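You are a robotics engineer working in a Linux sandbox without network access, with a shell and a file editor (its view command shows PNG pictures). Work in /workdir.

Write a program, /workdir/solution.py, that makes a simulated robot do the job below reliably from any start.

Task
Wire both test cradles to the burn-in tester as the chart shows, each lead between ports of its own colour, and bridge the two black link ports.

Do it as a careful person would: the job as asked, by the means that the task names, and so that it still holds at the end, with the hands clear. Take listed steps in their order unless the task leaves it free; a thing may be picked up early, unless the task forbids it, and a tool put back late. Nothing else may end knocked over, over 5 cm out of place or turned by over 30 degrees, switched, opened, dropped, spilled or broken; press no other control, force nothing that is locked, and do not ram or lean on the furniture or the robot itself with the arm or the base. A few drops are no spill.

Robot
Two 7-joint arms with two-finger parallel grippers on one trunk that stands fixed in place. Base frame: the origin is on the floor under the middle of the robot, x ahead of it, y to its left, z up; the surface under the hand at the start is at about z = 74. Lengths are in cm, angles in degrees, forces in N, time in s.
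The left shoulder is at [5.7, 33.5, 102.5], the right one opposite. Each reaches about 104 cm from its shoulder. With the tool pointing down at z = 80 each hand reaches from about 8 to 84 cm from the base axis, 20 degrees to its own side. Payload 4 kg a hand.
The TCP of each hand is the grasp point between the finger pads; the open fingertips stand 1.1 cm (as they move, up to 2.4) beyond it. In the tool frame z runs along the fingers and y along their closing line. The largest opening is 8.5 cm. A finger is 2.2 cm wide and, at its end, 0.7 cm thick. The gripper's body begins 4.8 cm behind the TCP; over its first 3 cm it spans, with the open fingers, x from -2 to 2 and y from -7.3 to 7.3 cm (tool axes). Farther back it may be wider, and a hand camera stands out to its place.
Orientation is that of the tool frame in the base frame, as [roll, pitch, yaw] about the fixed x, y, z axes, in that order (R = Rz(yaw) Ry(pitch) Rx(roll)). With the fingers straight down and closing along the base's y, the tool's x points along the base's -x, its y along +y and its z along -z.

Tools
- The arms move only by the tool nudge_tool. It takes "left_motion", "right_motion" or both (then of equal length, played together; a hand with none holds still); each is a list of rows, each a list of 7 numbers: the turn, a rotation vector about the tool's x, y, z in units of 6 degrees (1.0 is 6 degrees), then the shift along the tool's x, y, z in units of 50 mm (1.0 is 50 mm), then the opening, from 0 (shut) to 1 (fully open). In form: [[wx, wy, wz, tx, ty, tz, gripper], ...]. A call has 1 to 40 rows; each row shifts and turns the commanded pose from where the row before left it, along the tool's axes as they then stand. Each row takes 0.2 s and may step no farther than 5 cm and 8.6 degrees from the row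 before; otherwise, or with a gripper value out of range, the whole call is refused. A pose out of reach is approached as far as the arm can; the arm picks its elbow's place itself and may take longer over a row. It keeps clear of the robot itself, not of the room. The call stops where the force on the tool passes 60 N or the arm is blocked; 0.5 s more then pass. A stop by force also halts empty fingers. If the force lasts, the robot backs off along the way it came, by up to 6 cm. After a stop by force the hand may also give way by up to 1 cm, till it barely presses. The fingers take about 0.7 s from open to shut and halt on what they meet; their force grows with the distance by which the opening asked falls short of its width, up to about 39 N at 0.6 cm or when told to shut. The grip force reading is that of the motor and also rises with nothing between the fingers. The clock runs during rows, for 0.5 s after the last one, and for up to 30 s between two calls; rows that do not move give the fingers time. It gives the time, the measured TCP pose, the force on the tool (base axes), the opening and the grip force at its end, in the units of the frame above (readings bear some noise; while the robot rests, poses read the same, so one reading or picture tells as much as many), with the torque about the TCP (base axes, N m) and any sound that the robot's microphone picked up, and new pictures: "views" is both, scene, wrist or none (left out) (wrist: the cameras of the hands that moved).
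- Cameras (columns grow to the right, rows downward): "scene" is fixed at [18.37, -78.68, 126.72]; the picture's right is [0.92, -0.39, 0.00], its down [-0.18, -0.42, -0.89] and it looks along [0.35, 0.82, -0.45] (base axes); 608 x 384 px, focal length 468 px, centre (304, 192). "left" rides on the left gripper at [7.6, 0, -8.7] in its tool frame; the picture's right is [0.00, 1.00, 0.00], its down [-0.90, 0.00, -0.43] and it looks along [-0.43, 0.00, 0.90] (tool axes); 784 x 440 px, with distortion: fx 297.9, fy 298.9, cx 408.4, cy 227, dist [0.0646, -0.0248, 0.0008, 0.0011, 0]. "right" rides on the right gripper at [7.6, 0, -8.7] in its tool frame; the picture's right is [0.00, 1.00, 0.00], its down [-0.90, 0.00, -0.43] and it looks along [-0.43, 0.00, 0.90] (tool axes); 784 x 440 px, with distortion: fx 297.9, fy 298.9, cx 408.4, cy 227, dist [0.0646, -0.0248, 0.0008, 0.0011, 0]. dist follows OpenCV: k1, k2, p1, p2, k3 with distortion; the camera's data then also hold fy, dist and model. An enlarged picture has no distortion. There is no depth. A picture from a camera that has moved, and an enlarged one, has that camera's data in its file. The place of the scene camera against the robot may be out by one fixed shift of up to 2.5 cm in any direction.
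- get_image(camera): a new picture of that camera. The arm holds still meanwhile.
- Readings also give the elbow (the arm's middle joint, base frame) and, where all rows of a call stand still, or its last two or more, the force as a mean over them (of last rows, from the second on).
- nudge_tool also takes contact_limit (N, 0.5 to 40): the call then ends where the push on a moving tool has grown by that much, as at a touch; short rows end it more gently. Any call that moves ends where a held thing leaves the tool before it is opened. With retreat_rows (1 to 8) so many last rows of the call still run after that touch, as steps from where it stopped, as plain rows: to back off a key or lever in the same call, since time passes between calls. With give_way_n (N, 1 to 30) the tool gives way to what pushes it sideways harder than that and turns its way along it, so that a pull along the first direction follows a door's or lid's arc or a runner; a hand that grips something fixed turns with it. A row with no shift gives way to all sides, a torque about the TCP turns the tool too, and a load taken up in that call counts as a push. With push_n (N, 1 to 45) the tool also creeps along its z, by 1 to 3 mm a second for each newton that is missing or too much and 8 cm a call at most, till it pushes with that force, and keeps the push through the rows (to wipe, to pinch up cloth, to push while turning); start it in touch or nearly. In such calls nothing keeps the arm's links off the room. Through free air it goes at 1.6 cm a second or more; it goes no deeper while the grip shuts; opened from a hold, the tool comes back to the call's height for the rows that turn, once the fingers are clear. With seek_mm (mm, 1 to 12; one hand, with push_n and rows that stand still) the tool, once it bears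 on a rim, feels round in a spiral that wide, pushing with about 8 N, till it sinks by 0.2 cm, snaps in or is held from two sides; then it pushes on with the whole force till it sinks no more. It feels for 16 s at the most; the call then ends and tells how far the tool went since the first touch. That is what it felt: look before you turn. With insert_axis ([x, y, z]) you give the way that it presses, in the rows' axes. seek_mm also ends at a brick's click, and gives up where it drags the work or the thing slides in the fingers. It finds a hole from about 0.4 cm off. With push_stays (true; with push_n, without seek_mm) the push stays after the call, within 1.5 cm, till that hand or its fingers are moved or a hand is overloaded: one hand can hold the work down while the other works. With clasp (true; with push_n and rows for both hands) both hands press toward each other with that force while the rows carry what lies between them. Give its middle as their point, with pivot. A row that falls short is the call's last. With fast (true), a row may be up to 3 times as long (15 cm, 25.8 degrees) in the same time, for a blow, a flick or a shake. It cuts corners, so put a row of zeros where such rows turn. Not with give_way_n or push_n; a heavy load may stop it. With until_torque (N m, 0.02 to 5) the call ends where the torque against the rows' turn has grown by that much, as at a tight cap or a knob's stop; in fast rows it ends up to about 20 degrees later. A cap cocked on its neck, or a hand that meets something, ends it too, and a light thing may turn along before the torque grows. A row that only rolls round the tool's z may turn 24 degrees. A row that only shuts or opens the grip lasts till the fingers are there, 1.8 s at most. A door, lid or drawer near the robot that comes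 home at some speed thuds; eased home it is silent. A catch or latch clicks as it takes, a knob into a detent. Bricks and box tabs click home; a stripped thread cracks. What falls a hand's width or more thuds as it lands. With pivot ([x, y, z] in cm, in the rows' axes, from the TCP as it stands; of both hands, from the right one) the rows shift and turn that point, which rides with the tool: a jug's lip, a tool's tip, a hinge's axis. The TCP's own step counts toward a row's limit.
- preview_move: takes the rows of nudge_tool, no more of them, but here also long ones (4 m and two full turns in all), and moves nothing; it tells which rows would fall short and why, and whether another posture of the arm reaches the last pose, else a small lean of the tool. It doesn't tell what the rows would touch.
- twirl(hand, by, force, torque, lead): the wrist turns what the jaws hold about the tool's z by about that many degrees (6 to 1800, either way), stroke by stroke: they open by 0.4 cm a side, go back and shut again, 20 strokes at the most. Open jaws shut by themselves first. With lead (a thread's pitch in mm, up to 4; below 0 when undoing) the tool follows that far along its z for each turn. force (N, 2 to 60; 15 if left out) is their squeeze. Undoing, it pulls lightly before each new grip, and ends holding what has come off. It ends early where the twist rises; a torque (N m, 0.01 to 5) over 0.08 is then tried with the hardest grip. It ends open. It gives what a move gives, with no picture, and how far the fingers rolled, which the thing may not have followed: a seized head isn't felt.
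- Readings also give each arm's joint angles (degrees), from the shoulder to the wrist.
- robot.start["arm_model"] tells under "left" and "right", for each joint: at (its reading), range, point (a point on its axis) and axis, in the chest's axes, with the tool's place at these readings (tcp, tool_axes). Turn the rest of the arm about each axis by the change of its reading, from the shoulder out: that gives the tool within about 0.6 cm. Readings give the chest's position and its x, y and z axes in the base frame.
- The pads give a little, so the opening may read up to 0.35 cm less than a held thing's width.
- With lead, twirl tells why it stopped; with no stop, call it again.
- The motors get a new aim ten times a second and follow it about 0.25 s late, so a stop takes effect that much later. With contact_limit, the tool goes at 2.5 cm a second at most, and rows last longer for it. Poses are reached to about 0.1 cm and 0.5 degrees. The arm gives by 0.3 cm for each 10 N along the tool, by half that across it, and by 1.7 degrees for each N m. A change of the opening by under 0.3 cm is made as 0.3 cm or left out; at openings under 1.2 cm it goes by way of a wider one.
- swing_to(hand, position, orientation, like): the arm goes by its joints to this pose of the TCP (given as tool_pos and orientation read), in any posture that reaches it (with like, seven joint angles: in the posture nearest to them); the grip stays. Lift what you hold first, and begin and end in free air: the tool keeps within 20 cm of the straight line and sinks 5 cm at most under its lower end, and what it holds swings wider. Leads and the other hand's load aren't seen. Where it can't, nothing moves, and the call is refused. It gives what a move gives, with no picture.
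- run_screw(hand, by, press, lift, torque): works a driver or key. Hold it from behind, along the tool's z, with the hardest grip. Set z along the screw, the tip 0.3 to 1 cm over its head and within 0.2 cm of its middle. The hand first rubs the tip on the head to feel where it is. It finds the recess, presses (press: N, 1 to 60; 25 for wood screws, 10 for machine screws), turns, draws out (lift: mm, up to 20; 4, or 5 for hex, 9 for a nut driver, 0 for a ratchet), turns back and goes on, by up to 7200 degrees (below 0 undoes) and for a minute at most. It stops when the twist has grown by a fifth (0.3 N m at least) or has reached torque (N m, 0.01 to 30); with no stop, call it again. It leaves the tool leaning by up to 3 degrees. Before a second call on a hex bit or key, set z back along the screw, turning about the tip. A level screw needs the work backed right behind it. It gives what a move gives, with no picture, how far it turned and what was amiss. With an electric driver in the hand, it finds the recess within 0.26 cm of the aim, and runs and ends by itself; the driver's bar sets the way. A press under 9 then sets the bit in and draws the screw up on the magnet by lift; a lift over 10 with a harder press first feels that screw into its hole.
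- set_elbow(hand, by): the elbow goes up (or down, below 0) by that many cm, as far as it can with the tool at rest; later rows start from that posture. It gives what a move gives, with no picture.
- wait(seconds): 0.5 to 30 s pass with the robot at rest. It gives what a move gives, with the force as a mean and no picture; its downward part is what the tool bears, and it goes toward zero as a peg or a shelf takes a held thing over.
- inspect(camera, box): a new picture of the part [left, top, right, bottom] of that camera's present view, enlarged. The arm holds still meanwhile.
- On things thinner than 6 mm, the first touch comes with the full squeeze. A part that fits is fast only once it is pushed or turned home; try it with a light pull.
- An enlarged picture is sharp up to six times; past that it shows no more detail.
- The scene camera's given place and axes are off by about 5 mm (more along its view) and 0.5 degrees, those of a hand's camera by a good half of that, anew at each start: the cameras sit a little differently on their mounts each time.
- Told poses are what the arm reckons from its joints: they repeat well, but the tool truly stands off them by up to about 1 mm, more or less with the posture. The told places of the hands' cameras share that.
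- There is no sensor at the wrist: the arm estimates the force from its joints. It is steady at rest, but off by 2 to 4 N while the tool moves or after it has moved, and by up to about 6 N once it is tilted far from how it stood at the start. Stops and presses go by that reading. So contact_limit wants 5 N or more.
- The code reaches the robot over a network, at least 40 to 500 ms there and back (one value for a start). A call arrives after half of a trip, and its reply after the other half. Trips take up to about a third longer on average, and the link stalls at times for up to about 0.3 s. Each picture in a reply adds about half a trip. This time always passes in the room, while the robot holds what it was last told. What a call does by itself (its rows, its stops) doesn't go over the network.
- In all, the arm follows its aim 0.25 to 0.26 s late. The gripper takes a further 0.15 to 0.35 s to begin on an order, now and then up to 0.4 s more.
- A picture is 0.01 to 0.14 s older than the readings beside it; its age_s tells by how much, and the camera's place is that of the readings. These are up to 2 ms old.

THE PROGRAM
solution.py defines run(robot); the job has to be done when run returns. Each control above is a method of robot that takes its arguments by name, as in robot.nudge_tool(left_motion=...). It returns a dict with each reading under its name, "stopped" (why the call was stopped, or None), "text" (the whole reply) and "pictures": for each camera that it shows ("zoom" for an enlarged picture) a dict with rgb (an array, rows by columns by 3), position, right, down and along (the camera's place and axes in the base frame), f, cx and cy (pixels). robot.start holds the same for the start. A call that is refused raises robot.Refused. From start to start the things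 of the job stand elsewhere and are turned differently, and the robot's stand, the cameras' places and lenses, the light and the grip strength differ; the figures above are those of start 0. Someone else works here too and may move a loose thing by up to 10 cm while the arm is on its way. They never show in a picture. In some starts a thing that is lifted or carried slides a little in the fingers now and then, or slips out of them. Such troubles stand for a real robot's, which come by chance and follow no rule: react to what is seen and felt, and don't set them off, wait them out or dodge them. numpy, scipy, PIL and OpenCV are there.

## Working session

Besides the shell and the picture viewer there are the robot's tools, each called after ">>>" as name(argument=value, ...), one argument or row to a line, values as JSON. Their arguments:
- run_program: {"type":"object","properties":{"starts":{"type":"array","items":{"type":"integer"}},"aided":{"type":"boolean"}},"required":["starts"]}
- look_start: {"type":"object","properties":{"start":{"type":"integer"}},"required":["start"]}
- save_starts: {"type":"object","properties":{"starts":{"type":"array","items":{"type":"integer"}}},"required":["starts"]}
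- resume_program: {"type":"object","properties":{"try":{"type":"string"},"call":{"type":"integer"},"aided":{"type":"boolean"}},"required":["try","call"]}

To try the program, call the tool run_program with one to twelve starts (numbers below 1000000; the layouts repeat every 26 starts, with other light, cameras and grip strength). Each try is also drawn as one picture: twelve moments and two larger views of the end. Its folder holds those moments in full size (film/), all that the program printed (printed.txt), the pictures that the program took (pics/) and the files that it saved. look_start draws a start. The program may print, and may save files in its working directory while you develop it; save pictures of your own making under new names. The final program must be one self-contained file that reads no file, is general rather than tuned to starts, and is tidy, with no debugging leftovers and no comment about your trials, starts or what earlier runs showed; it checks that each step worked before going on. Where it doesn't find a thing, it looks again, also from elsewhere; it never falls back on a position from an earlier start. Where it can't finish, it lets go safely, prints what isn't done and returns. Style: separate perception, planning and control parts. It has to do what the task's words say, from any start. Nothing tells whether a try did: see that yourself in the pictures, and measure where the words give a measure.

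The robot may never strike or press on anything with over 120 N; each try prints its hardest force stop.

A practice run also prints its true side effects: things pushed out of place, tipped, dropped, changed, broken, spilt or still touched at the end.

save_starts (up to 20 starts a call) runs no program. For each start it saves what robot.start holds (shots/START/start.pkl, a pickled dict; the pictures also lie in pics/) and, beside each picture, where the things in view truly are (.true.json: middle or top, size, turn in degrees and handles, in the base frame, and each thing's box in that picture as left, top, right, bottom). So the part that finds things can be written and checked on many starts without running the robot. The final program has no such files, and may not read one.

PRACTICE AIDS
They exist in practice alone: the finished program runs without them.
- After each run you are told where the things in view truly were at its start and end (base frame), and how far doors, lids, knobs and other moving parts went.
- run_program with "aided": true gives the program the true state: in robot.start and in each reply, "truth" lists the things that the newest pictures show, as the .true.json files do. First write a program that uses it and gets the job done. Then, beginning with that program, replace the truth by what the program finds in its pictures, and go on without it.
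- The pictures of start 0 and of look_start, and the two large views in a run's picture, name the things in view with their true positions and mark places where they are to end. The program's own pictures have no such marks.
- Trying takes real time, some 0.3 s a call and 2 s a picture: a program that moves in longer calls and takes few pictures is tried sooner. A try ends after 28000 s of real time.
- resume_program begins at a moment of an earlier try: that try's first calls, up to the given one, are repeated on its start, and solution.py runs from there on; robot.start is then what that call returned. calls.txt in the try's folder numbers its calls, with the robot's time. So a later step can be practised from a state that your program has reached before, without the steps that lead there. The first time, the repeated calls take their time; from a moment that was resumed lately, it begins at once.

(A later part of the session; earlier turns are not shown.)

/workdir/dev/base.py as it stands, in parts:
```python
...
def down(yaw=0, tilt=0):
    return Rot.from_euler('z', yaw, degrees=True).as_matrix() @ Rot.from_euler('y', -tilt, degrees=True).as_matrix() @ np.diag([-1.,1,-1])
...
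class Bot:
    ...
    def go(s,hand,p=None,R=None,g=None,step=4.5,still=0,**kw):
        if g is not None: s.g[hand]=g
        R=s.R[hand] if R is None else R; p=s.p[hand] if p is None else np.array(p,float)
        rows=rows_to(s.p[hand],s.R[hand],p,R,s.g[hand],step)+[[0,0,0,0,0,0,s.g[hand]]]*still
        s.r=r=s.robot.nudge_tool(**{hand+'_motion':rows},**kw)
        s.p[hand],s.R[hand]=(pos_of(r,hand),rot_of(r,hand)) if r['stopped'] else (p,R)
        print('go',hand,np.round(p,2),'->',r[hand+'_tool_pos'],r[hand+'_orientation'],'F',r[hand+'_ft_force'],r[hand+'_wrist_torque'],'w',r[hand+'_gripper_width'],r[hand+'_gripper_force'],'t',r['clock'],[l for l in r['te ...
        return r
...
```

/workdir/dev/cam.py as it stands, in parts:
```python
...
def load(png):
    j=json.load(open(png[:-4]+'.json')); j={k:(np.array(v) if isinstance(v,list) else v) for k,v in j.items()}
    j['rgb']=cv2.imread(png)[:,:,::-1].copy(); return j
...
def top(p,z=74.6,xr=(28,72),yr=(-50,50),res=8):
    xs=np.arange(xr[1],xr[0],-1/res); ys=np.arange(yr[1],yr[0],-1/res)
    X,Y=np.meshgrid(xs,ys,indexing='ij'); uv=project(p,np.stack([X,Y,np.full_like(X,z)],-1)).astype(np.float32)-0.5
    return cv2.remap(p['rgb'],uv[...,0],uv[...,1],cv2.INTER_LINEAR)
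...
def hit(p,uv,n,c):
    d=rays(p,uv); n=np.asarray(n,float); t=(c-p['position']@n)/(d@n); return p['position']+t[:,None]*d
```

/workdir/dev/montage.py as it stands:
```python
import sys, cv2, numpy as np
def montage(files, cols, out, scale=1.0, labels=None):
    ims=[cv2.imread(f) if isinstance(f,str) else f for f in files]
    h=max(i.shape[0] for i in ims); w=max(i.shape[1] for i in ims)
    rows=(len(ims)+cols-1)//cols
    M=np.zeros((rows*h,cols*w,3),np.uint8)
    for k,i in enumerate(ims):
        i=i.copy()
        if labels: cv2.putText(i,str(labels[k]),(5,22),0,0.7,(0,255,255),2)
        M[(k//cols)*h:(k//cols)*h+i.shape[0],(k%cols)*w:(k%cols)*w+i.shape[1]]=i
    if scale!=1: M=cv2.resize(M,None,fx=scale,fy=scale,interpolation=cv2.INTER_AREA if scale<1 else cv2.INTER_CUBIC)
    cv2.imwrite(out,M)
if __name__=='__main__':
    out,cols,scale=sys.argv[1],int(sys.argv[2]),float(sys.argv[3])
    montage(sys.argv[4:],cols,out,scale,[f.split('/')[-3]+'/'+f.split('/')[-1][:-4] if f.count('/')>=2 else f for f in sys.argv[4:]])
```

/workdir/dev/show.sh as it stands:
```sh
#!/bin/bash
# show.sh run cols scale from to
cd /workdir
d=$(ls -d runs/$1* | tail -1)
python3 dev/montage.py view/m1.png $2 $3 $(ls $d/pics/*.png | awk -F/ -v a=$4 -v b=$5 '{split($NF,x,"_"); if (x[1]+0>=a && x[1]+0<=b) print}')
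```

>>> run_program(
  starts=[0],
)

```text
start 0: the program ran to its end; ended at 97 s after 83 calls; force stops 0; side effects: none; picture: runs/005_start0/film.png
truly, at the start (base frame, cm): red test lead middle [44.5, 19.9, 74.4]; red test plug middle [55.9, 23.7, 74.6], turned -80.0 degrees; red test plug middle [55.4, 19.5, 74.6], turned -82.0 degrees; blue test lead middle [42.6, 7.6, 74.3]; blue test plug middle [54.4, 8.4, 74.6], turned -96.0 degrees; blue test plug middle [53.3, 4.5, 74.6], turned -96.0 degrees; green test lead middle [44.5, 34.0, 74.3]; green test plug middle [56.2, 32.5, 74.6], turned -107.0 degrees; green test plug middle [54.3, 28.9, 74.6], turned -107.0 degrees; yellow test lead middle [43.1, 14.3, 74.4]; yellow test plug middle [54.8, 16.1, 74.6], turned -89.0 degrees; yellow test plug middle [54.1, 12.1, 74.6], turned -90.0 degrees; red test lead middle [42.9, -21.0, 74.4]; red test plug middle [55.1, -23.4, 74.6], turned -108.0 degrees; red test plug middle [52.0, -26.4, 74.6], turned -106.0 degrees; blue test lead middle [47.0, -11.4, 74.4]
truly, at the end (base frame, cm): red test lead middle [44.5, 19.9, 74.4]; red test plug middle [55.9, 23.7, 74.6], turned -80.0 degrees; red test plug middle [55.4, 19.5, 74.6], turned -82.0 degrees; blue test lead middle [42.6, 7.6, 74.3]; blue test plug middle [54.4, 8.4, 74.6], turned -96.0 degrees; blue test plug middle [53.3, 4.5, 74.6], turned -96.0 degrees; green test lead middle [44.5, 34.0, 74.3]; green test plug middle [56.2, 32.5, 74.6], turned -107.0 degrees; green test plug middle [54.3, 28.9, 74.6], turned -107.0 degrees; yellow test lead middle [43.1, 14.3, 74.4]; yellow test plug middle [54.8, 16.1, 74.6], turned -89.0 degrees; yellow test plug middle [54.1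, 12.1, 74.6], turned -90.0 degrees; red test lead middle [49.3, -23.6, 76.0]; red test plug middle [55.3, -23.4, 74.7], turned -118.0 degrees; red test plug middle [63.3, -22.5, 78.2], turned -90.0 degrees; blue test lead middle [47.0, -11.4, 74.4]
t [ 62.8 -22.5  80.4] -> [62.3, -22.44, 80.29] [-180.0, -0.8, -180.0] F [-9.7, -0.2, 0.9] [-0.06, 0.23, 0.04] w 1.27 38.5 t 75.6 []
go right [ 62.9 -22.5  80.4] -> [62.51, -22.45, 80.3] [-180.0, -0.7, -179.9] F [-9.2, 0.1, 0.5] [0.04, 0.39, 0.04] w 1.27 39.0 t 76.7 []
go right [ 63.  -22.5  80.4] -> [62.55, -22.45, 80.31] [-180.0, -0.7, -179.9] F [-9.5, 0.0, 0.4] [-0.04, 0.37, 0.02] w 1.27 38.6 t 77.9 []
go right [ 63.1 -22.5  80.4] -> [62.64, -22.44, 80.29] [-180.0, -0.7, -179.9] F [-9.6, 1.1, 0.0] [-0.17, 0.32, 0.01] w 1.27 38.6 t 79.1 []
go right [ 63.2 -22.5  80.4] -> [62.71, -22.45, 80.27] [-180.0, -0.7, -179.9] F [-9.9, 1.2, 0.4] [-0.19, 0.27, -0.01] w 1.27 39.2 t 80.2 []
go right [ 63.3 -22.5  80.4] -> [62.76, -22.45, 80.29] [-180.0, -0.8, -179.9] F [-10.9, 0.6, 0.5] [-0.14, 0.27, -0.03] w 1.27 38.0 t 81.4 []
go right [ 63.4 -22.5  80.4] -> [62.76, -22.45, 80.3] [-180.0, -0.9, -179.9] F [-13.0, 0.6, 1.2] [-0.1, 0.31, -0.04] w 1.27 39.0 t 82.6 []
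go right [ 63.5 -22.5  80.4] -> [62.77, -22.44, 80.3] [-179.9, -1.1, -179.9] F [-15.9, 0.0, 1.9] [-0.14, 0.3, -0.05] w 1.27 39.1 t 83.7 []
go right [ 63.6 -22.5  80.4] -> [62.77, -22.44, 80.3] [-179.9, -1.1, -179.9] F [-17.8, 0.1, 2.4] [-0.13, 0.27, -0.06] w 1.27 38.3 t 84.9 []
go right [ 63.7 -22.5  80.4] -> [62.77, -22.44, 80.31] [-179.9, -1.1, -179.9] F [-19.8, 0.4, 2.8] [-0.13, 0.24, -0.08] w 1.27 39.1 t 86.1 []
go right [ 63.8 -22.5  80.4] -> [62.77, -22.44, 80.31] [-179.9, -1.2, -179.9] F [-22.6, -0.4, 3.6] [-0.15, 0.23, -0.07] w 1.27 38.9 t 87.3 []
go right [ 63.9 -22.5  80.4] -> [62.78, -22.44, 80.31] [-179.9, -1.3, -179.9] F [-24.2, -0.2, 3.9] [-0.13, 0.25, -0.06] w 1.27 38.5 t 88.4 []
go right [ 64.  -22.5  80.4] -> [62.79, -22.44, 80.31] [-179.9, -1.5, -179.9] F [-25.7, 0.0, 4.4] [-0.13, 0.29, -0.07] w 1.27 38.6 t 89.6 []
go right [ 64.1 -22.5  80.4] -> [62.79, -22.44, 80.31] [-179.8, -1.6, -179.9] F [-26.6, -1.2, 4.8] [-0.15, 0.32, -0.07] w 1.27 39.0 t 90.8 []
go right [ 63.6 -22.5  80.4] -> [62.79, -22.44, 80.3] [-179.9, -1.3, -179.9] F [-17.4, -0.2, 2.3] [-0.08, 0.43, -0.01] w 1.27 38.6 t 91.6 []
go right [ 63.6 -22.5  80.4] -> [62.79, -22.45, 80.31] [-179.9, -1.4, -179.9] F [-1.4, 0.6, 1.4] [-0.12, -0.14, -0.02] w 2.07 0.0 t 93.9 []
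go right [ 63.6 -22.5  86.4] -> [63.57, -22.46, 86.47] [179.9, -0.1, 180.0] F [-0.5, 1.1, 0.7] [-0.31, 0.0, 0.1] w 2.07 0.1 t 95.2 []
go right [ 52. -20.  95.] -> [51.95, -20.0, 95.05] [179.9, 0.2, -179.9] F [1.9, 1.0, 1.7] [-0.01, 0.23, 0.06] w 8.51 0.1 t 97.2 []
```

```bash
cd /workdir; cut -c10-150 runs/005_start0/printed.txt | head -68; dev/show.sh 005 3 0.85 1 999
```

```text
[ 51.38 -26.22  82.  ] -> [51.4, -26.23, 81.97] [179.9, 0.1, 163.8] F [1.7, 0.5, 0.9] [-0.03, 0.33, 0.25] w 2.03 0.1 t 2.1 []
[ 51.38 -26.22  76.8 ] -> [51.37, -26.17, 76.77] [180.0, 0.1, 163.8] F [0.8, 0.1, 0.4] [-0.05, 0.19, 0.24] w 2.03 0.0 t 3.5 []
[ 51.38 -26.22  76.8 ] -> [51.37, -26.16, 76.76] [179.9, 0.1, 163.9] F [0.3, 0.2, 1.7] [-0.04, 0.1, 0.2] w 1.31 38.6 t 4.7 []
[ 51.38 -26.22  80.3 ] -> [51.36, -26.19, 80.32] [179.9, 0.1, 163.8] F [-0.3, 0.3, 1.1] [-0.21, 0.09, -0.06] w 1.31 39.3 t 5.9 []
[ 59.5 -22.5  80.4] -> [59.51, -22.45, 80.42] [180.0, 0.3, -180.0] F [0.7, 0.2, 0.7] [-0.25, 0.1, 0.14] w 1.31 39.1 t 7.6 []
[ 60.9 -22.5  80.4] -> [60.9, -22.51, 80.44] [179.9, 0.1, 179.9] F [0.6, 0.7, 1.5] [-0.29, 0.09, -0.02] w 1.31 38.6 t 8.4 []
[ 61.1 -22.5  80.4] -> [61.12, -22.48, 80.37] [179.9, 0.0, 179.9] F [0.9, -0.2, 0.7] [-0.03, 0.1, -0.02] w 1.31 39.1 t 9.7 []
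[ 61.3 -22.5  80.4] -> [61.31, -22.47, 80.36] [179.9, 0.0, -180.0] F [-0.4, 1.3, -0.4] [-0.12, 0.05, 0.01] w 1.27 38.6 t 10.9 []
[ 61.5 -22.5  80.4] -> [61.45, -22.44, 80.32] [179.8, -0.2, -179.9] F [-1.7, 2.0, -1.6] [-0.07, 0.06, 0.05] w 1.27 38.7 t 12.1 []
[ 61.7 -22.5  80.4] -> [61.6, -22.45, 80.35] [179.9, -0.2, 180.0] F [-2.6, 1.2, -1.4] [-0.12, 0.04, 0.02] w 1.27 39.1 t 13.3 []
[ 61.9 -22.5  80.4] -> [61.79, -22.45, 80.34] [179.9, -0.2, 180.0] F [-2.7, 1.3, -1.4] [-0.26, 0.08, -0.02] w 1.27 38.7 t 14.5 []
[ 62.1 -22.5  80.4] -> [61.98, -22.44, 80.35] [179.9, -0.2, 180.0] F [-1.7, 0.7, -0.2] [-0.22, 0.24, 0.05] w 1.27 38.6 t 15.6 []
[ 62.2 -22.5  80.4] -> [62.02, -22.45, 80.35] [179.8, -0.3, 180.0] F [-2.7, 0.2, -0.7] [-0.08, 0.26, 0.13] w 1.27 38.7 t 16.8 []
[ 62.3 -22.5  80.4] -> [62.13, -22.43, 80.33] [179.9, -0.4, 180.0] F [-5.9, -0.1, -0.4] [-0.16, 0.12, 0.12] w 1.27 38.5 t 18.0 []
[ 62.4 -22.5  80.4] -> [62.13, -22.43, 80.33] [179.9, -0.4, 180.0] F [-6.0, -0.1, -0.6] [-0.16, 0.11, 0.12] w 1.27 38.9 t 19.2 []
[ 62.5 -22.5  80.4] -> [62.2, -22.44, 80.36] [179.9, -0.5, 180.0] F [-8.6, 0.3, 0.5] [-0.19, 0.05, 0.13] w 1.27 38.9 t 20.3 []
[ 62.6 -22.5  80.4] -> [62.21, -22.44, 80.36] [179.9, -0.6, -180.0] F [-9.0, 0.3, 0.6] [-0.19, 0.07, 0.13] w 1.27 38.9 t 21.5 []
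[ 62.7 -22.5  80.4] -> [62.26, -22.46, 80.37] [-180.0, -0.6, -180.0] F [-9.7, 1.2, 3.0] [-0.42, 0.2, 0.17] w 1.27 38.5 t 22.7 []
[ 62.8 -22.5  80.4] -> [62.29, -22.46, 80.37] [-180.0, -0.7, -180.0] F [-10.3, 0.8, 2.6] [-0.35, 0.29, 0.15] w 1.27 38.9 t 23.8 []
[ 62.9 -22.5  80.4] -> [62.49, -22.44, 80.35] [-180.0, -0.6, -180.0] F [-8.4, 0.9, 0.7] [-0.26, 0.31, 0.17] w 1.27 39.0 t 25.0 []
[ 63.  -22.5  80.4] -> [62.58, -22.44, 80.35] [-180.0, -0.6, -180.0] F [-9.3, 2.0, 0.9] [-0.47, 0.17, 0.13] w 1.27 38.6 t 26.1 ['heard: snap'
[ 63.1 -22.5  80.4] -> [62.69, -22.43, 80.36] [-180.0, -0.6, -180.0] F [-9.4, 0.7, 0.2] [-0.24, 0.11, 0.18] w 1.27 38.9 t 27.3 []
[ 63.2 -22.5  80.4] -> [62.71, -22.43, 80.36] [-180.0, -0.6, -179.9] F [-11.4, 0.6, 0.7] [-0.25, 0.05, 0.2] w 1.27 38.8 t 28.5 []
[ 63.3 -22.5  80.4] -> [62.71, -22.44, 80.36] [-180.0, -0.7, -179.9] F [-13.5, 0.8, 1.2] [-0.25, 0.04, 0.18] w 1.27 38.7 t 29.6 []
[ 63.4 -22.5  80.4] -> [62.71, -22.44, 80.36] [-180.0, -0.7, -179.9] F [-13.5, 0.8, 1.2] [-0.24, 0.04, 0.19] w 1.27 38.6 t 30.8 []
[ 63.5 -22.5  80.4] -> [62.71, -22.43, 80.37] [-179.9, -0.8, -179.9] F [-16.4, -0.1, 2.1] [-0.26, 0.03, 0.18] w 1.27 38.4 t 32.0 []
[ 63.6 -22.5  80.4] -> [62.72, -22.43, 80.37] [-179.9, -0.9, -179.9] F [-18.1, 0.2, 2.5] [-0.27, 0.06, 0.16] w 1.27 38.8 t 33.1 []
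[ 63.7 -22.5  80.4] -> [62.72, -22.43, 80.37] [-179.9, -1.0, -179.9] F [-19.9, 0.6, 2.9] [-0.27, 0.05, 0.14] w 1.27 39.1 t 34.3 []
[ 63.8 -22.5  80.4] -> [62.73, -22.43, 80.37] [-179.9, -1.2, -179.9] F [-21.9, -0.3, 3.9] [-0.29, 0.18, 0.17] w 1.27 38.4 t 35.5 []
[ 63.9 -22.5  80.4] -> [62.74, -22.43, 80.37] [-179.9, -1.4, -179.9] F [-23.7, 0.0, 4.3] [-0.28, 0.22, 0.18] w 1.27 38.8 t 36.6 []
[ 64.  -22.5  80.4] -> [62.78, -22.44, 80.35] [-179.8, -1.6, -179.9] F [-27.5, -0.7, 5.7] [-0.33, 0.1, 0.18] w 1.27 38.8 t 37.8 []
[ 64.1 -22.5  80.4] -> [62.8, -22.44, 80.32] [-179.8, -1.8, -179.9] F [-28.5, -0.2, 6.3] [-0.41, 0.18, 0.18] w 1.27 38.7 t 39.0 []
[ 64.  -22.5  80.4] -> [62.8, -22.44, 80.31] [-179.8, -1.6, -179.9] F [-27.5, -0.2, 6.2] [-0.44, 0.14, 0.19] w 1.27 38.8 t 40.4 []
[ 63.9 -22.5  80.4] -> [62.8, -22.44, 80.3] [-179.9, -1.5, -179.9] F [-24.8, 0.6, 5.2] [-0.39, 0.11, 0.2] w 1.27 38.8 t 41.6 []
[ 63.8 -22.5  80.4] -> [62.8, -22.44, 80.3] [-179.9, -1.4, -179.9] F [-22.9, 0.5, 4.7] [-0.4, 0.12, 0.2] w 1.27 38.5 t 42.7 []
[ 63.7 -22.5  80.4] -> [62.78, -22.45, 80.3] [-179.9, -1.3, -179.9] F [-20.2, 1.3, 3.9] [-0.38, 0.12, 0.21] w 1.27 38.7 t 43.9 []
[ 63.6 -22.5  80.4] -> [62.77, -22.45, 80.3] [-179.9, -1.3, -179.9] F [-18.3, 1.0, 3.5] [-0.37, 0.15, 0.22] w 1.27 39.0 t 45.1 []
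[ 63.5 -22.5  80.4] -> [62.77, -22.45, 80.3] [-179.9, -1.2, -179.9] F [-16.5, 0.9, 3.1] [-0.39, 0.18, 0.24] w 1.27 39.0 t 46.2 []
[ 63.4 -22.5  80.4] -> [62.77, -22.45, 80.29] [-180.0, -1.1, -179.9] F [-13.8, 1.6, 2.3] [-0.38, 0.15, 0.24] w 1.27 38.8 t 47.4 []
[ 63.3 -22.5  80.4] -> [62.76, -22.45, 80.29] [-180.0, -1.0, -179.9] F [-12.1, 1.4, 1.8] [-0.38, 0.14, 0.24] w 1.27 38.8 t 48.5 []
[ 63.2 -22.5  80.4] -> [62.75, -22.46, 80.28] [179.9, -0.8, -179.9] F [-9.2, 2.2, 0.9] [-0.37, 0.11, 0.25] w 1.27 38.6 t 49.7 []
[ 63.1 -22.5  80.4] -> [62.75, -22.46, 80.28] [179.9, -0.8, -179.9] F [-9.5, 2.1, 0.7] [-0.35, 0.06, 0.25] w 1.27 39.2 t 50.9 []
[ 63.  -22.5  80.4] -> [62.75, -22.46, 80.28] [179.9, -0.7, -179.9] F [-7.5, 2.1, 0.3] [-0.37, 0.06, 0.27] w 1.27 38.4 t 52.0 []
[ 62.9 -22.5  80.4] -> [62.74, -22.46, 80.27] [179.9, -0.5, -179.9] F [-4.9, 3.0, -0.5] [-0.36, 0.01, 0.27] w 1.27 38.9 t 53.2 []
[ 62.8 -22.5  80.4] -> [62.73, -22.46, 80.26] [179.9, -0.3, 180.0] F [-3.2, 2.6, -1.0] [-0.36, -0.02, 0.28] w 1.27 38.4 t 54.4 []
[ 62.7 -22.5  80.4] -> [62.73, -22.46, 80.26] [179.9, -0.3, 180.0] F [0.1, 2.3, -4.5] [-0.36, -0.01, 0.28] w 1.27 39.1 t 55.5 []
[ 62.6 -22.5  80.4] -> [62.73, -22.45, 80.25] [179.8, -0.1, 180.0] F [3.3, 2.8, -5.2] [-0.37, 0.0, 0.29] w 1.27 38.8 t 56.7 []
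[ 62.5 -22.5  80.4] -> [62.72, -22.45, 80.25] [179.8, 0.0, 179.9] F [5.1, 2.7, -5.6] [-0.39, -0.02, 0.29] w 1.27 38.7 t 57.9 []
[ 62.4 -22.5  80.4] -> [62.71, -22.45, 80.24] [179.7, 0.2, 179.9] F [7.7, 3.6, -6.7] [-0.39, -0.08, 0.3] w 1.27 38.4 t 59.0 []
[ 62.3 -22.5  80.4] -> [62.71, -22.45, 80.24] [179.7, 0.2, 179.9] F [7.8, 3.6, -6.6] [-0.38, -0.07, 0.3] w 1.27 39.2 t 60.2 []
[ 62.2 -22.5  80.4] -> [62.67, -22.44, 80.23] [179.8, 0.3, 179.9] F [9.5, 3.5, -7.1] [-0.41, -0.07, 0.3] w 1.27 38.5 t 61.4 []
[ 62.1 -22.5  80.4] -> [62.56, -22.43, 80.24] [179.8, 0.3, 179.9] F [10.2, 3.1, -7.6] [-0.31, 0.04, 0.29] w 1.27 38.7 t 62.6 []
[ 62.  -22.5  80.4] -> [62.44, -22.44, 80.23] [179.8, 0.3, 179.9] F [10.3, 2.3, -7.9] [-0.18, 0.02, 0.3] w 1.27 38.4 t 63.8 []
[ 61.9 -22.5  80.4] -> [62.05, -22.46, 80.23] [179.8, 0.0, 180.0] F [4.5, 2.3, -6.4] [-0.21, 0.07, 0.23] w 1.27 38.6 t 65.0 []
[ 62.  -22.5  80.4] -> [62.06, -22.47, 80.24] [179.8, -0.2, -180.0] F [2.1, 3.1, -5.7] [-0.23, 0.1, 0.23] w 1.27 39.0 t 66.1 []
[ 62.1 -22.5  80.4] -> [62.06, -22.46, 80.25] [179.9, -0.2, -180.0] F [1.1, 1.8, -5.5] [-0.23, 0.11, 0.2] w 1.27 38.8 t 67.3 []
[ 62.2 -22.5  80.4] -> [62.06, -22.46, 80.25] [179.9, -0.3, -180.0] F [-2.0, 1.9, -2.9] [-0.24, 0.11, 0.19] w 1.27 38.7 t 68.5 []
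[ 62.3 -22.5  80.4] -> [62.09, -22.45, 80.25] [179.9, -0.4, 179.9] F [-4.5, 1.4, -1.1] [-0.31, 0.03, 0.15] w 1.27 38.9 t 69.6 []
[ 62.4 -22.5  80.4] -> [62.16, -22.43, 80.27] [179.9, -0.4, -180.0] F [-5.4, 2.2, -0.6] [-0.4, 0.09, 0.13] w 1.27 38.4 t 70.8 []
[ 62.5 -22.5  80.4] -> [62.18, -22.43, 80.28] [-180.0, -0.5, -180.0] F [-6.0, 2.1, -0.3] [-0.38, 0.1, 0.13] w 1.27 39.2 t 72.1 []
[ 62.6 -22.5  80.4] -> [62.21, -22.47, 80.28] [179.9, -0.6, -179.9] F [-7.0, 0.8, 0.0] [-0.11, 0.19, 0.14] w 1.27 39.2 t 73.2 []
[ 62.7 -22.5  80.4] -> [62.27, -22.45, 80.28] [-180.0, -0.6, -179.9] F [-7.4, 0.3, -0.8] [-0.06, 0.22, 0.12] w 1.27 38.7 t 74.4 []
[ 62.8 -22.5  80.4] -> [62.3, -22.44, 80.29] [-180.0, -0.8, -180.0] F [-9.7, -0.2, 0.9] [-0.06, 0.23, 0.04] w 1.27 38.5 t 75.6 []
[ 62.9 -22.5  80.4] -> [62.51, -22.45, 80.3] [-180.0, -0.7, -179.9] F [-9.2, 0.1, 0.5] [0.04, 0.39, 0.04] w 1.27 39.0 t 76.7 []
[ 63.  -22.5  80.4] -> [62.55, -22.45, 80.31] [-180.0, -0.7, -179.9] F [-9.5, 0.0, 0.4] [-0.04, 0.37, 0.02] w 1.27 38.6 t 77.9 []
[ 63.1 -22.5  80.4] -> [62.64, -22.44, 80.29] [-180.0, -0.7, -179.9] F [-9.6, 1.1, 0.0] [-0.17, 0.32, 0.01] w 1.27 38.6 t 79.1 []
[ 63.2 -22.5  80.4] -> [62.71, -22.45, 80.27] [-180.0, -0.7, -179.9] F [-9.9, 1.2, 0.4] [-0.19, 0.27, -0.01] w 1.27 39.2 t 80.2 []
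[ 63.3 -22.5  80.4] -> [62.76, -22.45, 80.29] [-180.0, -0.8, -179.9] F [-10.9, 0.6, 0.5] [-0.14, 0.27, -0.03] w 1.27 38.0 t 81.4 []
```

View /workdir/view/m1.png

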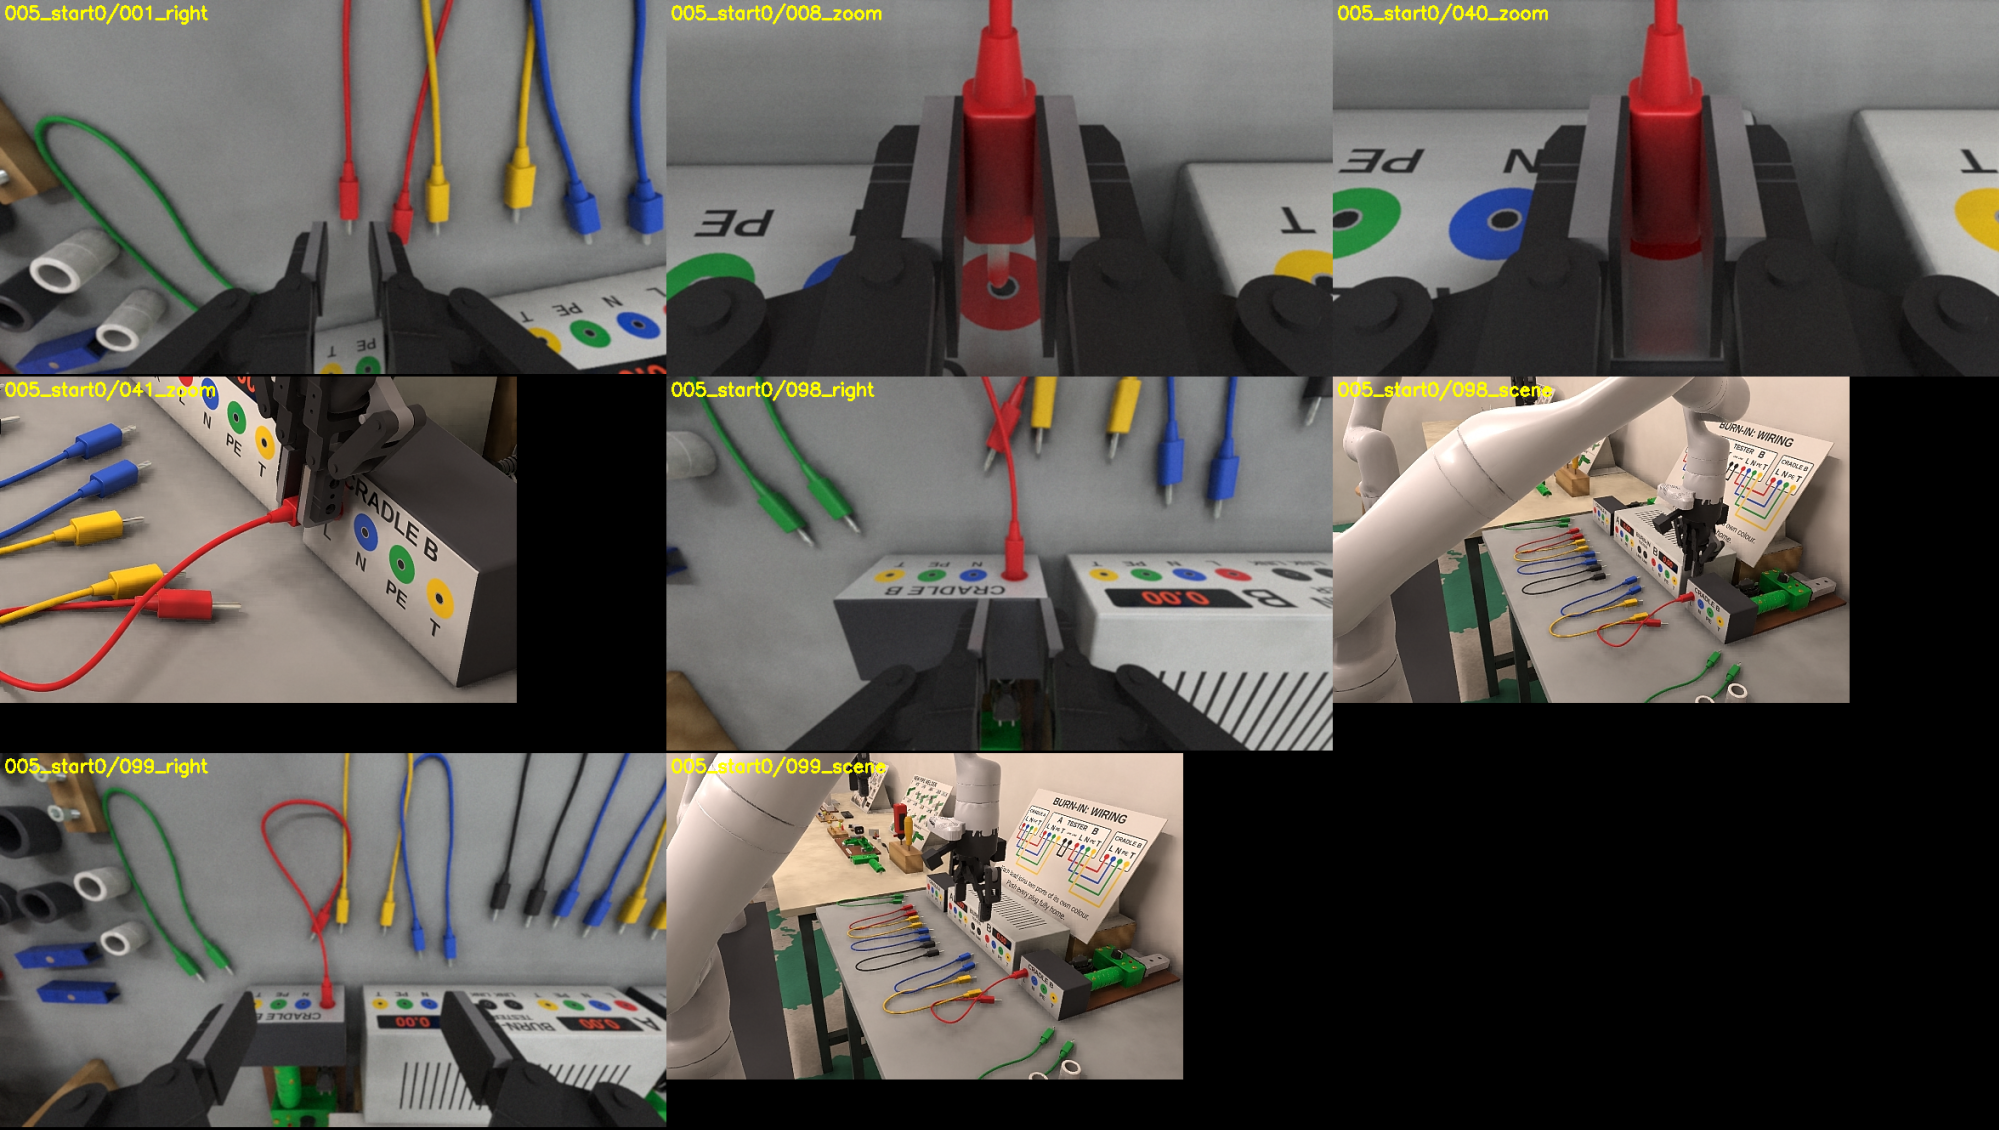

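```bash
cd /workdir; python3 - <<'E'
import sys; sys.path.insert(0,'dev')
from cam import *; from montage import *
H=np.zeros((256,360))
for s in range(26):
  for h in('left','right'):
    p=load(f'shots/{s}/pics/000_{h}.png')
    t=top(p,xr=(40,60),yr=(-5,33) if h=='left' else (-35,5),res=8).astype(np.float32)
    m=t.sum(2)>30
    g=np.median(t[m],axis=0)
    w=t/g*128
    hsv=cv2.cvtColor((w/255).astype(np.float32),cv2.COLOR_RGB2HSV)[m]
    H+=np.histogram2d(hsv[:,1]*255,hsv[:,0],bins=(256,360),range=((0,256),(0,360)))[0]
    out=[]
    for a,b in((340,360),(30,70),(90,170),(200,250)):
        k=(hsv[:,0]>a)&(hsv[:,0]<b)&(hsv[:,1]>0.6)
        out.append((np.median(w[m][k],axis=0).round().astype(int).tolist(),int(np.median(hsv[k,0]))) if k.sum()>5 else None)
    if s%3==0: print(s,h,g,out,np.percentile(w[m].max(1),[0.3,1,5]).round())
cv2.imwrite('view/m1.png',cv2.resize(cv2.applyColorMap((np.log1p(H)/np.log(300)*255).clip(0,255).astype('uint8'),cv2.COLORMAP_VIRIDIS),None,fx=2,fy=2,interpolation=0))
E
```

```text
0 left [147. 139. 133.] [([167, 46, 48], 358), ([190, 157, 44], 45), ([44, 129, 64], 132), ([43, 72, 154], 225)] [36. 42. 90.]
0 right [155. 155. 154.] [([164, 44, 47], 358), ([190, 154, 43], 45), None, ([44, 72, 154], 225)] [37. 47. 96.]
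3 left [137. 136. 136.] [([177, 49, 52], 358), ([191, 157, 45], 46), None, ([42, 70, 148], 225)] [38. 43. 92.]
3 right [146. 149. 151.] [([166, 45, 47], 358), ([191, 157, 39], 45), None, ([45, 76, 158], 225)] [ 44.  66. 105.]
6 left [139. 143. 148.] [([172, 48, 51], 358), ([187, 156, 48], 45), None, ([42, 70, 144], 224)] [31. 39. 81.]
6 right [141. 139. 141.] [([145, 43, 46], 358), ([185, 155, 46], 45), ([40, 128, 62], 133), ([42, 68, 138], 225)] [38. 76. 94.]
9 left [120. 118. 115.] [None, ([173, 143, 47], 45), None, ([41, 63, 128], 225)] [30. 37. 87.]
9 right [117. 116. 111.] [([166, 46, 48], 359), ([175, 149, 59], 44), None, ([45, 78, 165], 225)] [29. 68. 88.]
12 left [157. 153. 151.] [([190, 56, 59], 358), ([204, 175, 47], 47), ([46, 138, 66], 132), ([42, 68, 140], 225)] [27. 40. 76.]
12 right [127. 126. 126.] [([166, 46, 49], 358), ([193, 159, 51], 45), ([38, 123, 58], 133), ([45, 73, 149], 225)] [35. 46. 93.]
15 left [132. 126. 120.] [([172, 46, 48], 359), ([188, 156, 44], 46), None, ([43, 71, 149], 225)] [36. 52. 96.]
15 right [150. 148. 142.] [([131, 48, 49], 359), ([186, 155, 46], 46), None, ([44, 63, 123], 225)] [ 32.  47. 104.]
18 left [111. 122. 129.] [([181, 51, 56], 358), ([193, 157, 51], 44), ([44, 132, 65], 134), ([44, 73, 157], 225)] [26. 36. 86.]
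18 right [136. 130. 131.] [([173, 45, 48], 358), ([181, 151, 48], 45), ([41, 131, 62], 133), ([44, 72, 147], 225)] [29. 39. 93.]
21 left [177. 174. 177.] [([153, 49, 51], 358), ([174, 150, 46], 47), None, ([44, 71, 145], 224)] [32. 38. 82.]
21 right [164. 160. 161.] [([165, 45, 48], 358), ([185, 155, 41], 47), ([43, 131, 64], 134), ([41, 69, 143], 225)] [33. 48. 92.]
24 left [132. 130. 132.] [([180, 48, 50], 358), ([197, 163, 44], 45), None, ([43, 69, 143], 225)] [33. 41. 85.]
24 right [142. 139. 136.] [([149, 44, 46], 358), ([180, 150, 54], 45), ([39, 100, 54], 134), ([42, 67, 138], 225)] [75. 81. 99.]
```

View /workdir/view/m1.png

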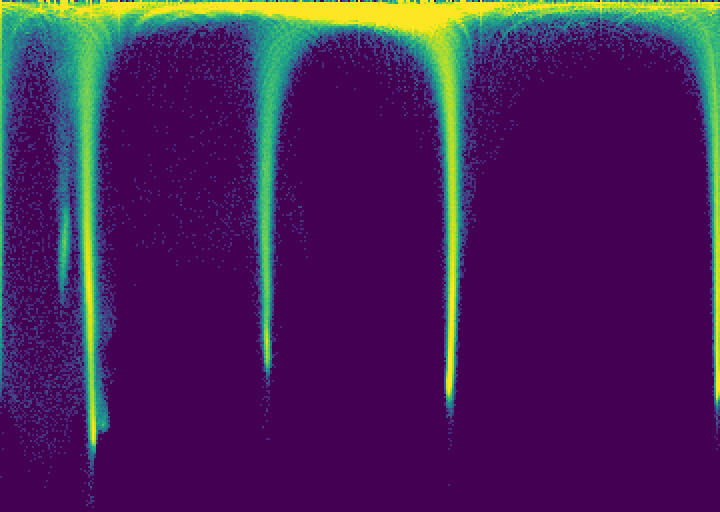

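```bash
cd /workdir; cat dev/base.py > solution.py; cat dev/cam.py >> solution.py; cat >> solution.py <<'E'
HUE={'R':358,'B':225,'G':133,'Y':45}
def groups(p):
    rgb=p['rgb'].astype(np.float32)
    g=np.median(rgb[20:150,200:600].reshape(-1,3),axis=0)
    hsv=cv2.cvtColor(cv2.GaussianBlur(rgb/g*0.5,(0,0),0.8).astype(np.float32),cv2.COLOR_RGB2HSV)
    P={}
    for c,h in HUE.items():
        m=((np.abs((hsv[...,0]-h+180)%360-180)<14)&(hsv[...,1]>0.35)).astype(np.uint8)
        n,l,st,ce=cv2.connectedComponentsWithStats(m)
        k=(st[:,4]>30)&(st[:,4]<700)
        P[c]=hit(p,ce[k]+0.5,[0,0,1],78.2)
    out=[]
    for r in P['R']:
        row=[r]
        for c in 'BGY':
            d=np.linalg.norm(P[c]-(row[-1]+[0,-3,0]),axis=1)
            if d.min()<0.9: row.append(P[c][d.argmin()])
        if len(row)==4: out.append(np.array(row))
    return sorted(out,key=lambda r:-r[0,1])
def ori(yaw,tilt,roll=0): return Rot.from_euler('x',roll,degrees=True).as_matrix()@down(yaw,tilt)
def run(robot):
    b=Bot(robot)
    b.go('right',[45,-36,102],down(0,10),g=1)
    G=groups(b.go('left',[46,8,98],down(0,30),g=1,still=1,views='wrist')['pictures']['left'])
    print('GROUPS',[g.mean(0).round(2).tolist() for g in G])
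    for H,s,gg in(('left',1,G[:2]),('right',-1,G[-2:])):
        fx,yc,_=np.concatenate(gg).mean(0)
        for dx,dy,z,yaw,tilt,roll in[(-10,0,88,0,35,0),(-9,-9*s,87,35*s,25,0),(-9,4*s,87,-20*s,25,0),(-7,0,88,0,20,20*s),(-7,0,88,0,20,-20*s),(-5,-6*s,83,0,8,0),(-5,6*s,83,0,8,0)]:
            b.go(H,[fx+dx,yc+dy,z],ori(yaw,tilt,roll),still=1,views='wrist')
        for dx,dy,z in[(-7,0,94),(-15,-9*s,94),(-15,12*s,94),(-23,0,98)]:
            b.go(H,[fx+dx,yc+dy,z],ori(0,0),still=1,views='wrist')
        b.go(H,[45,40*s,102],down(0,10))
E
```

```text
(no output)
```

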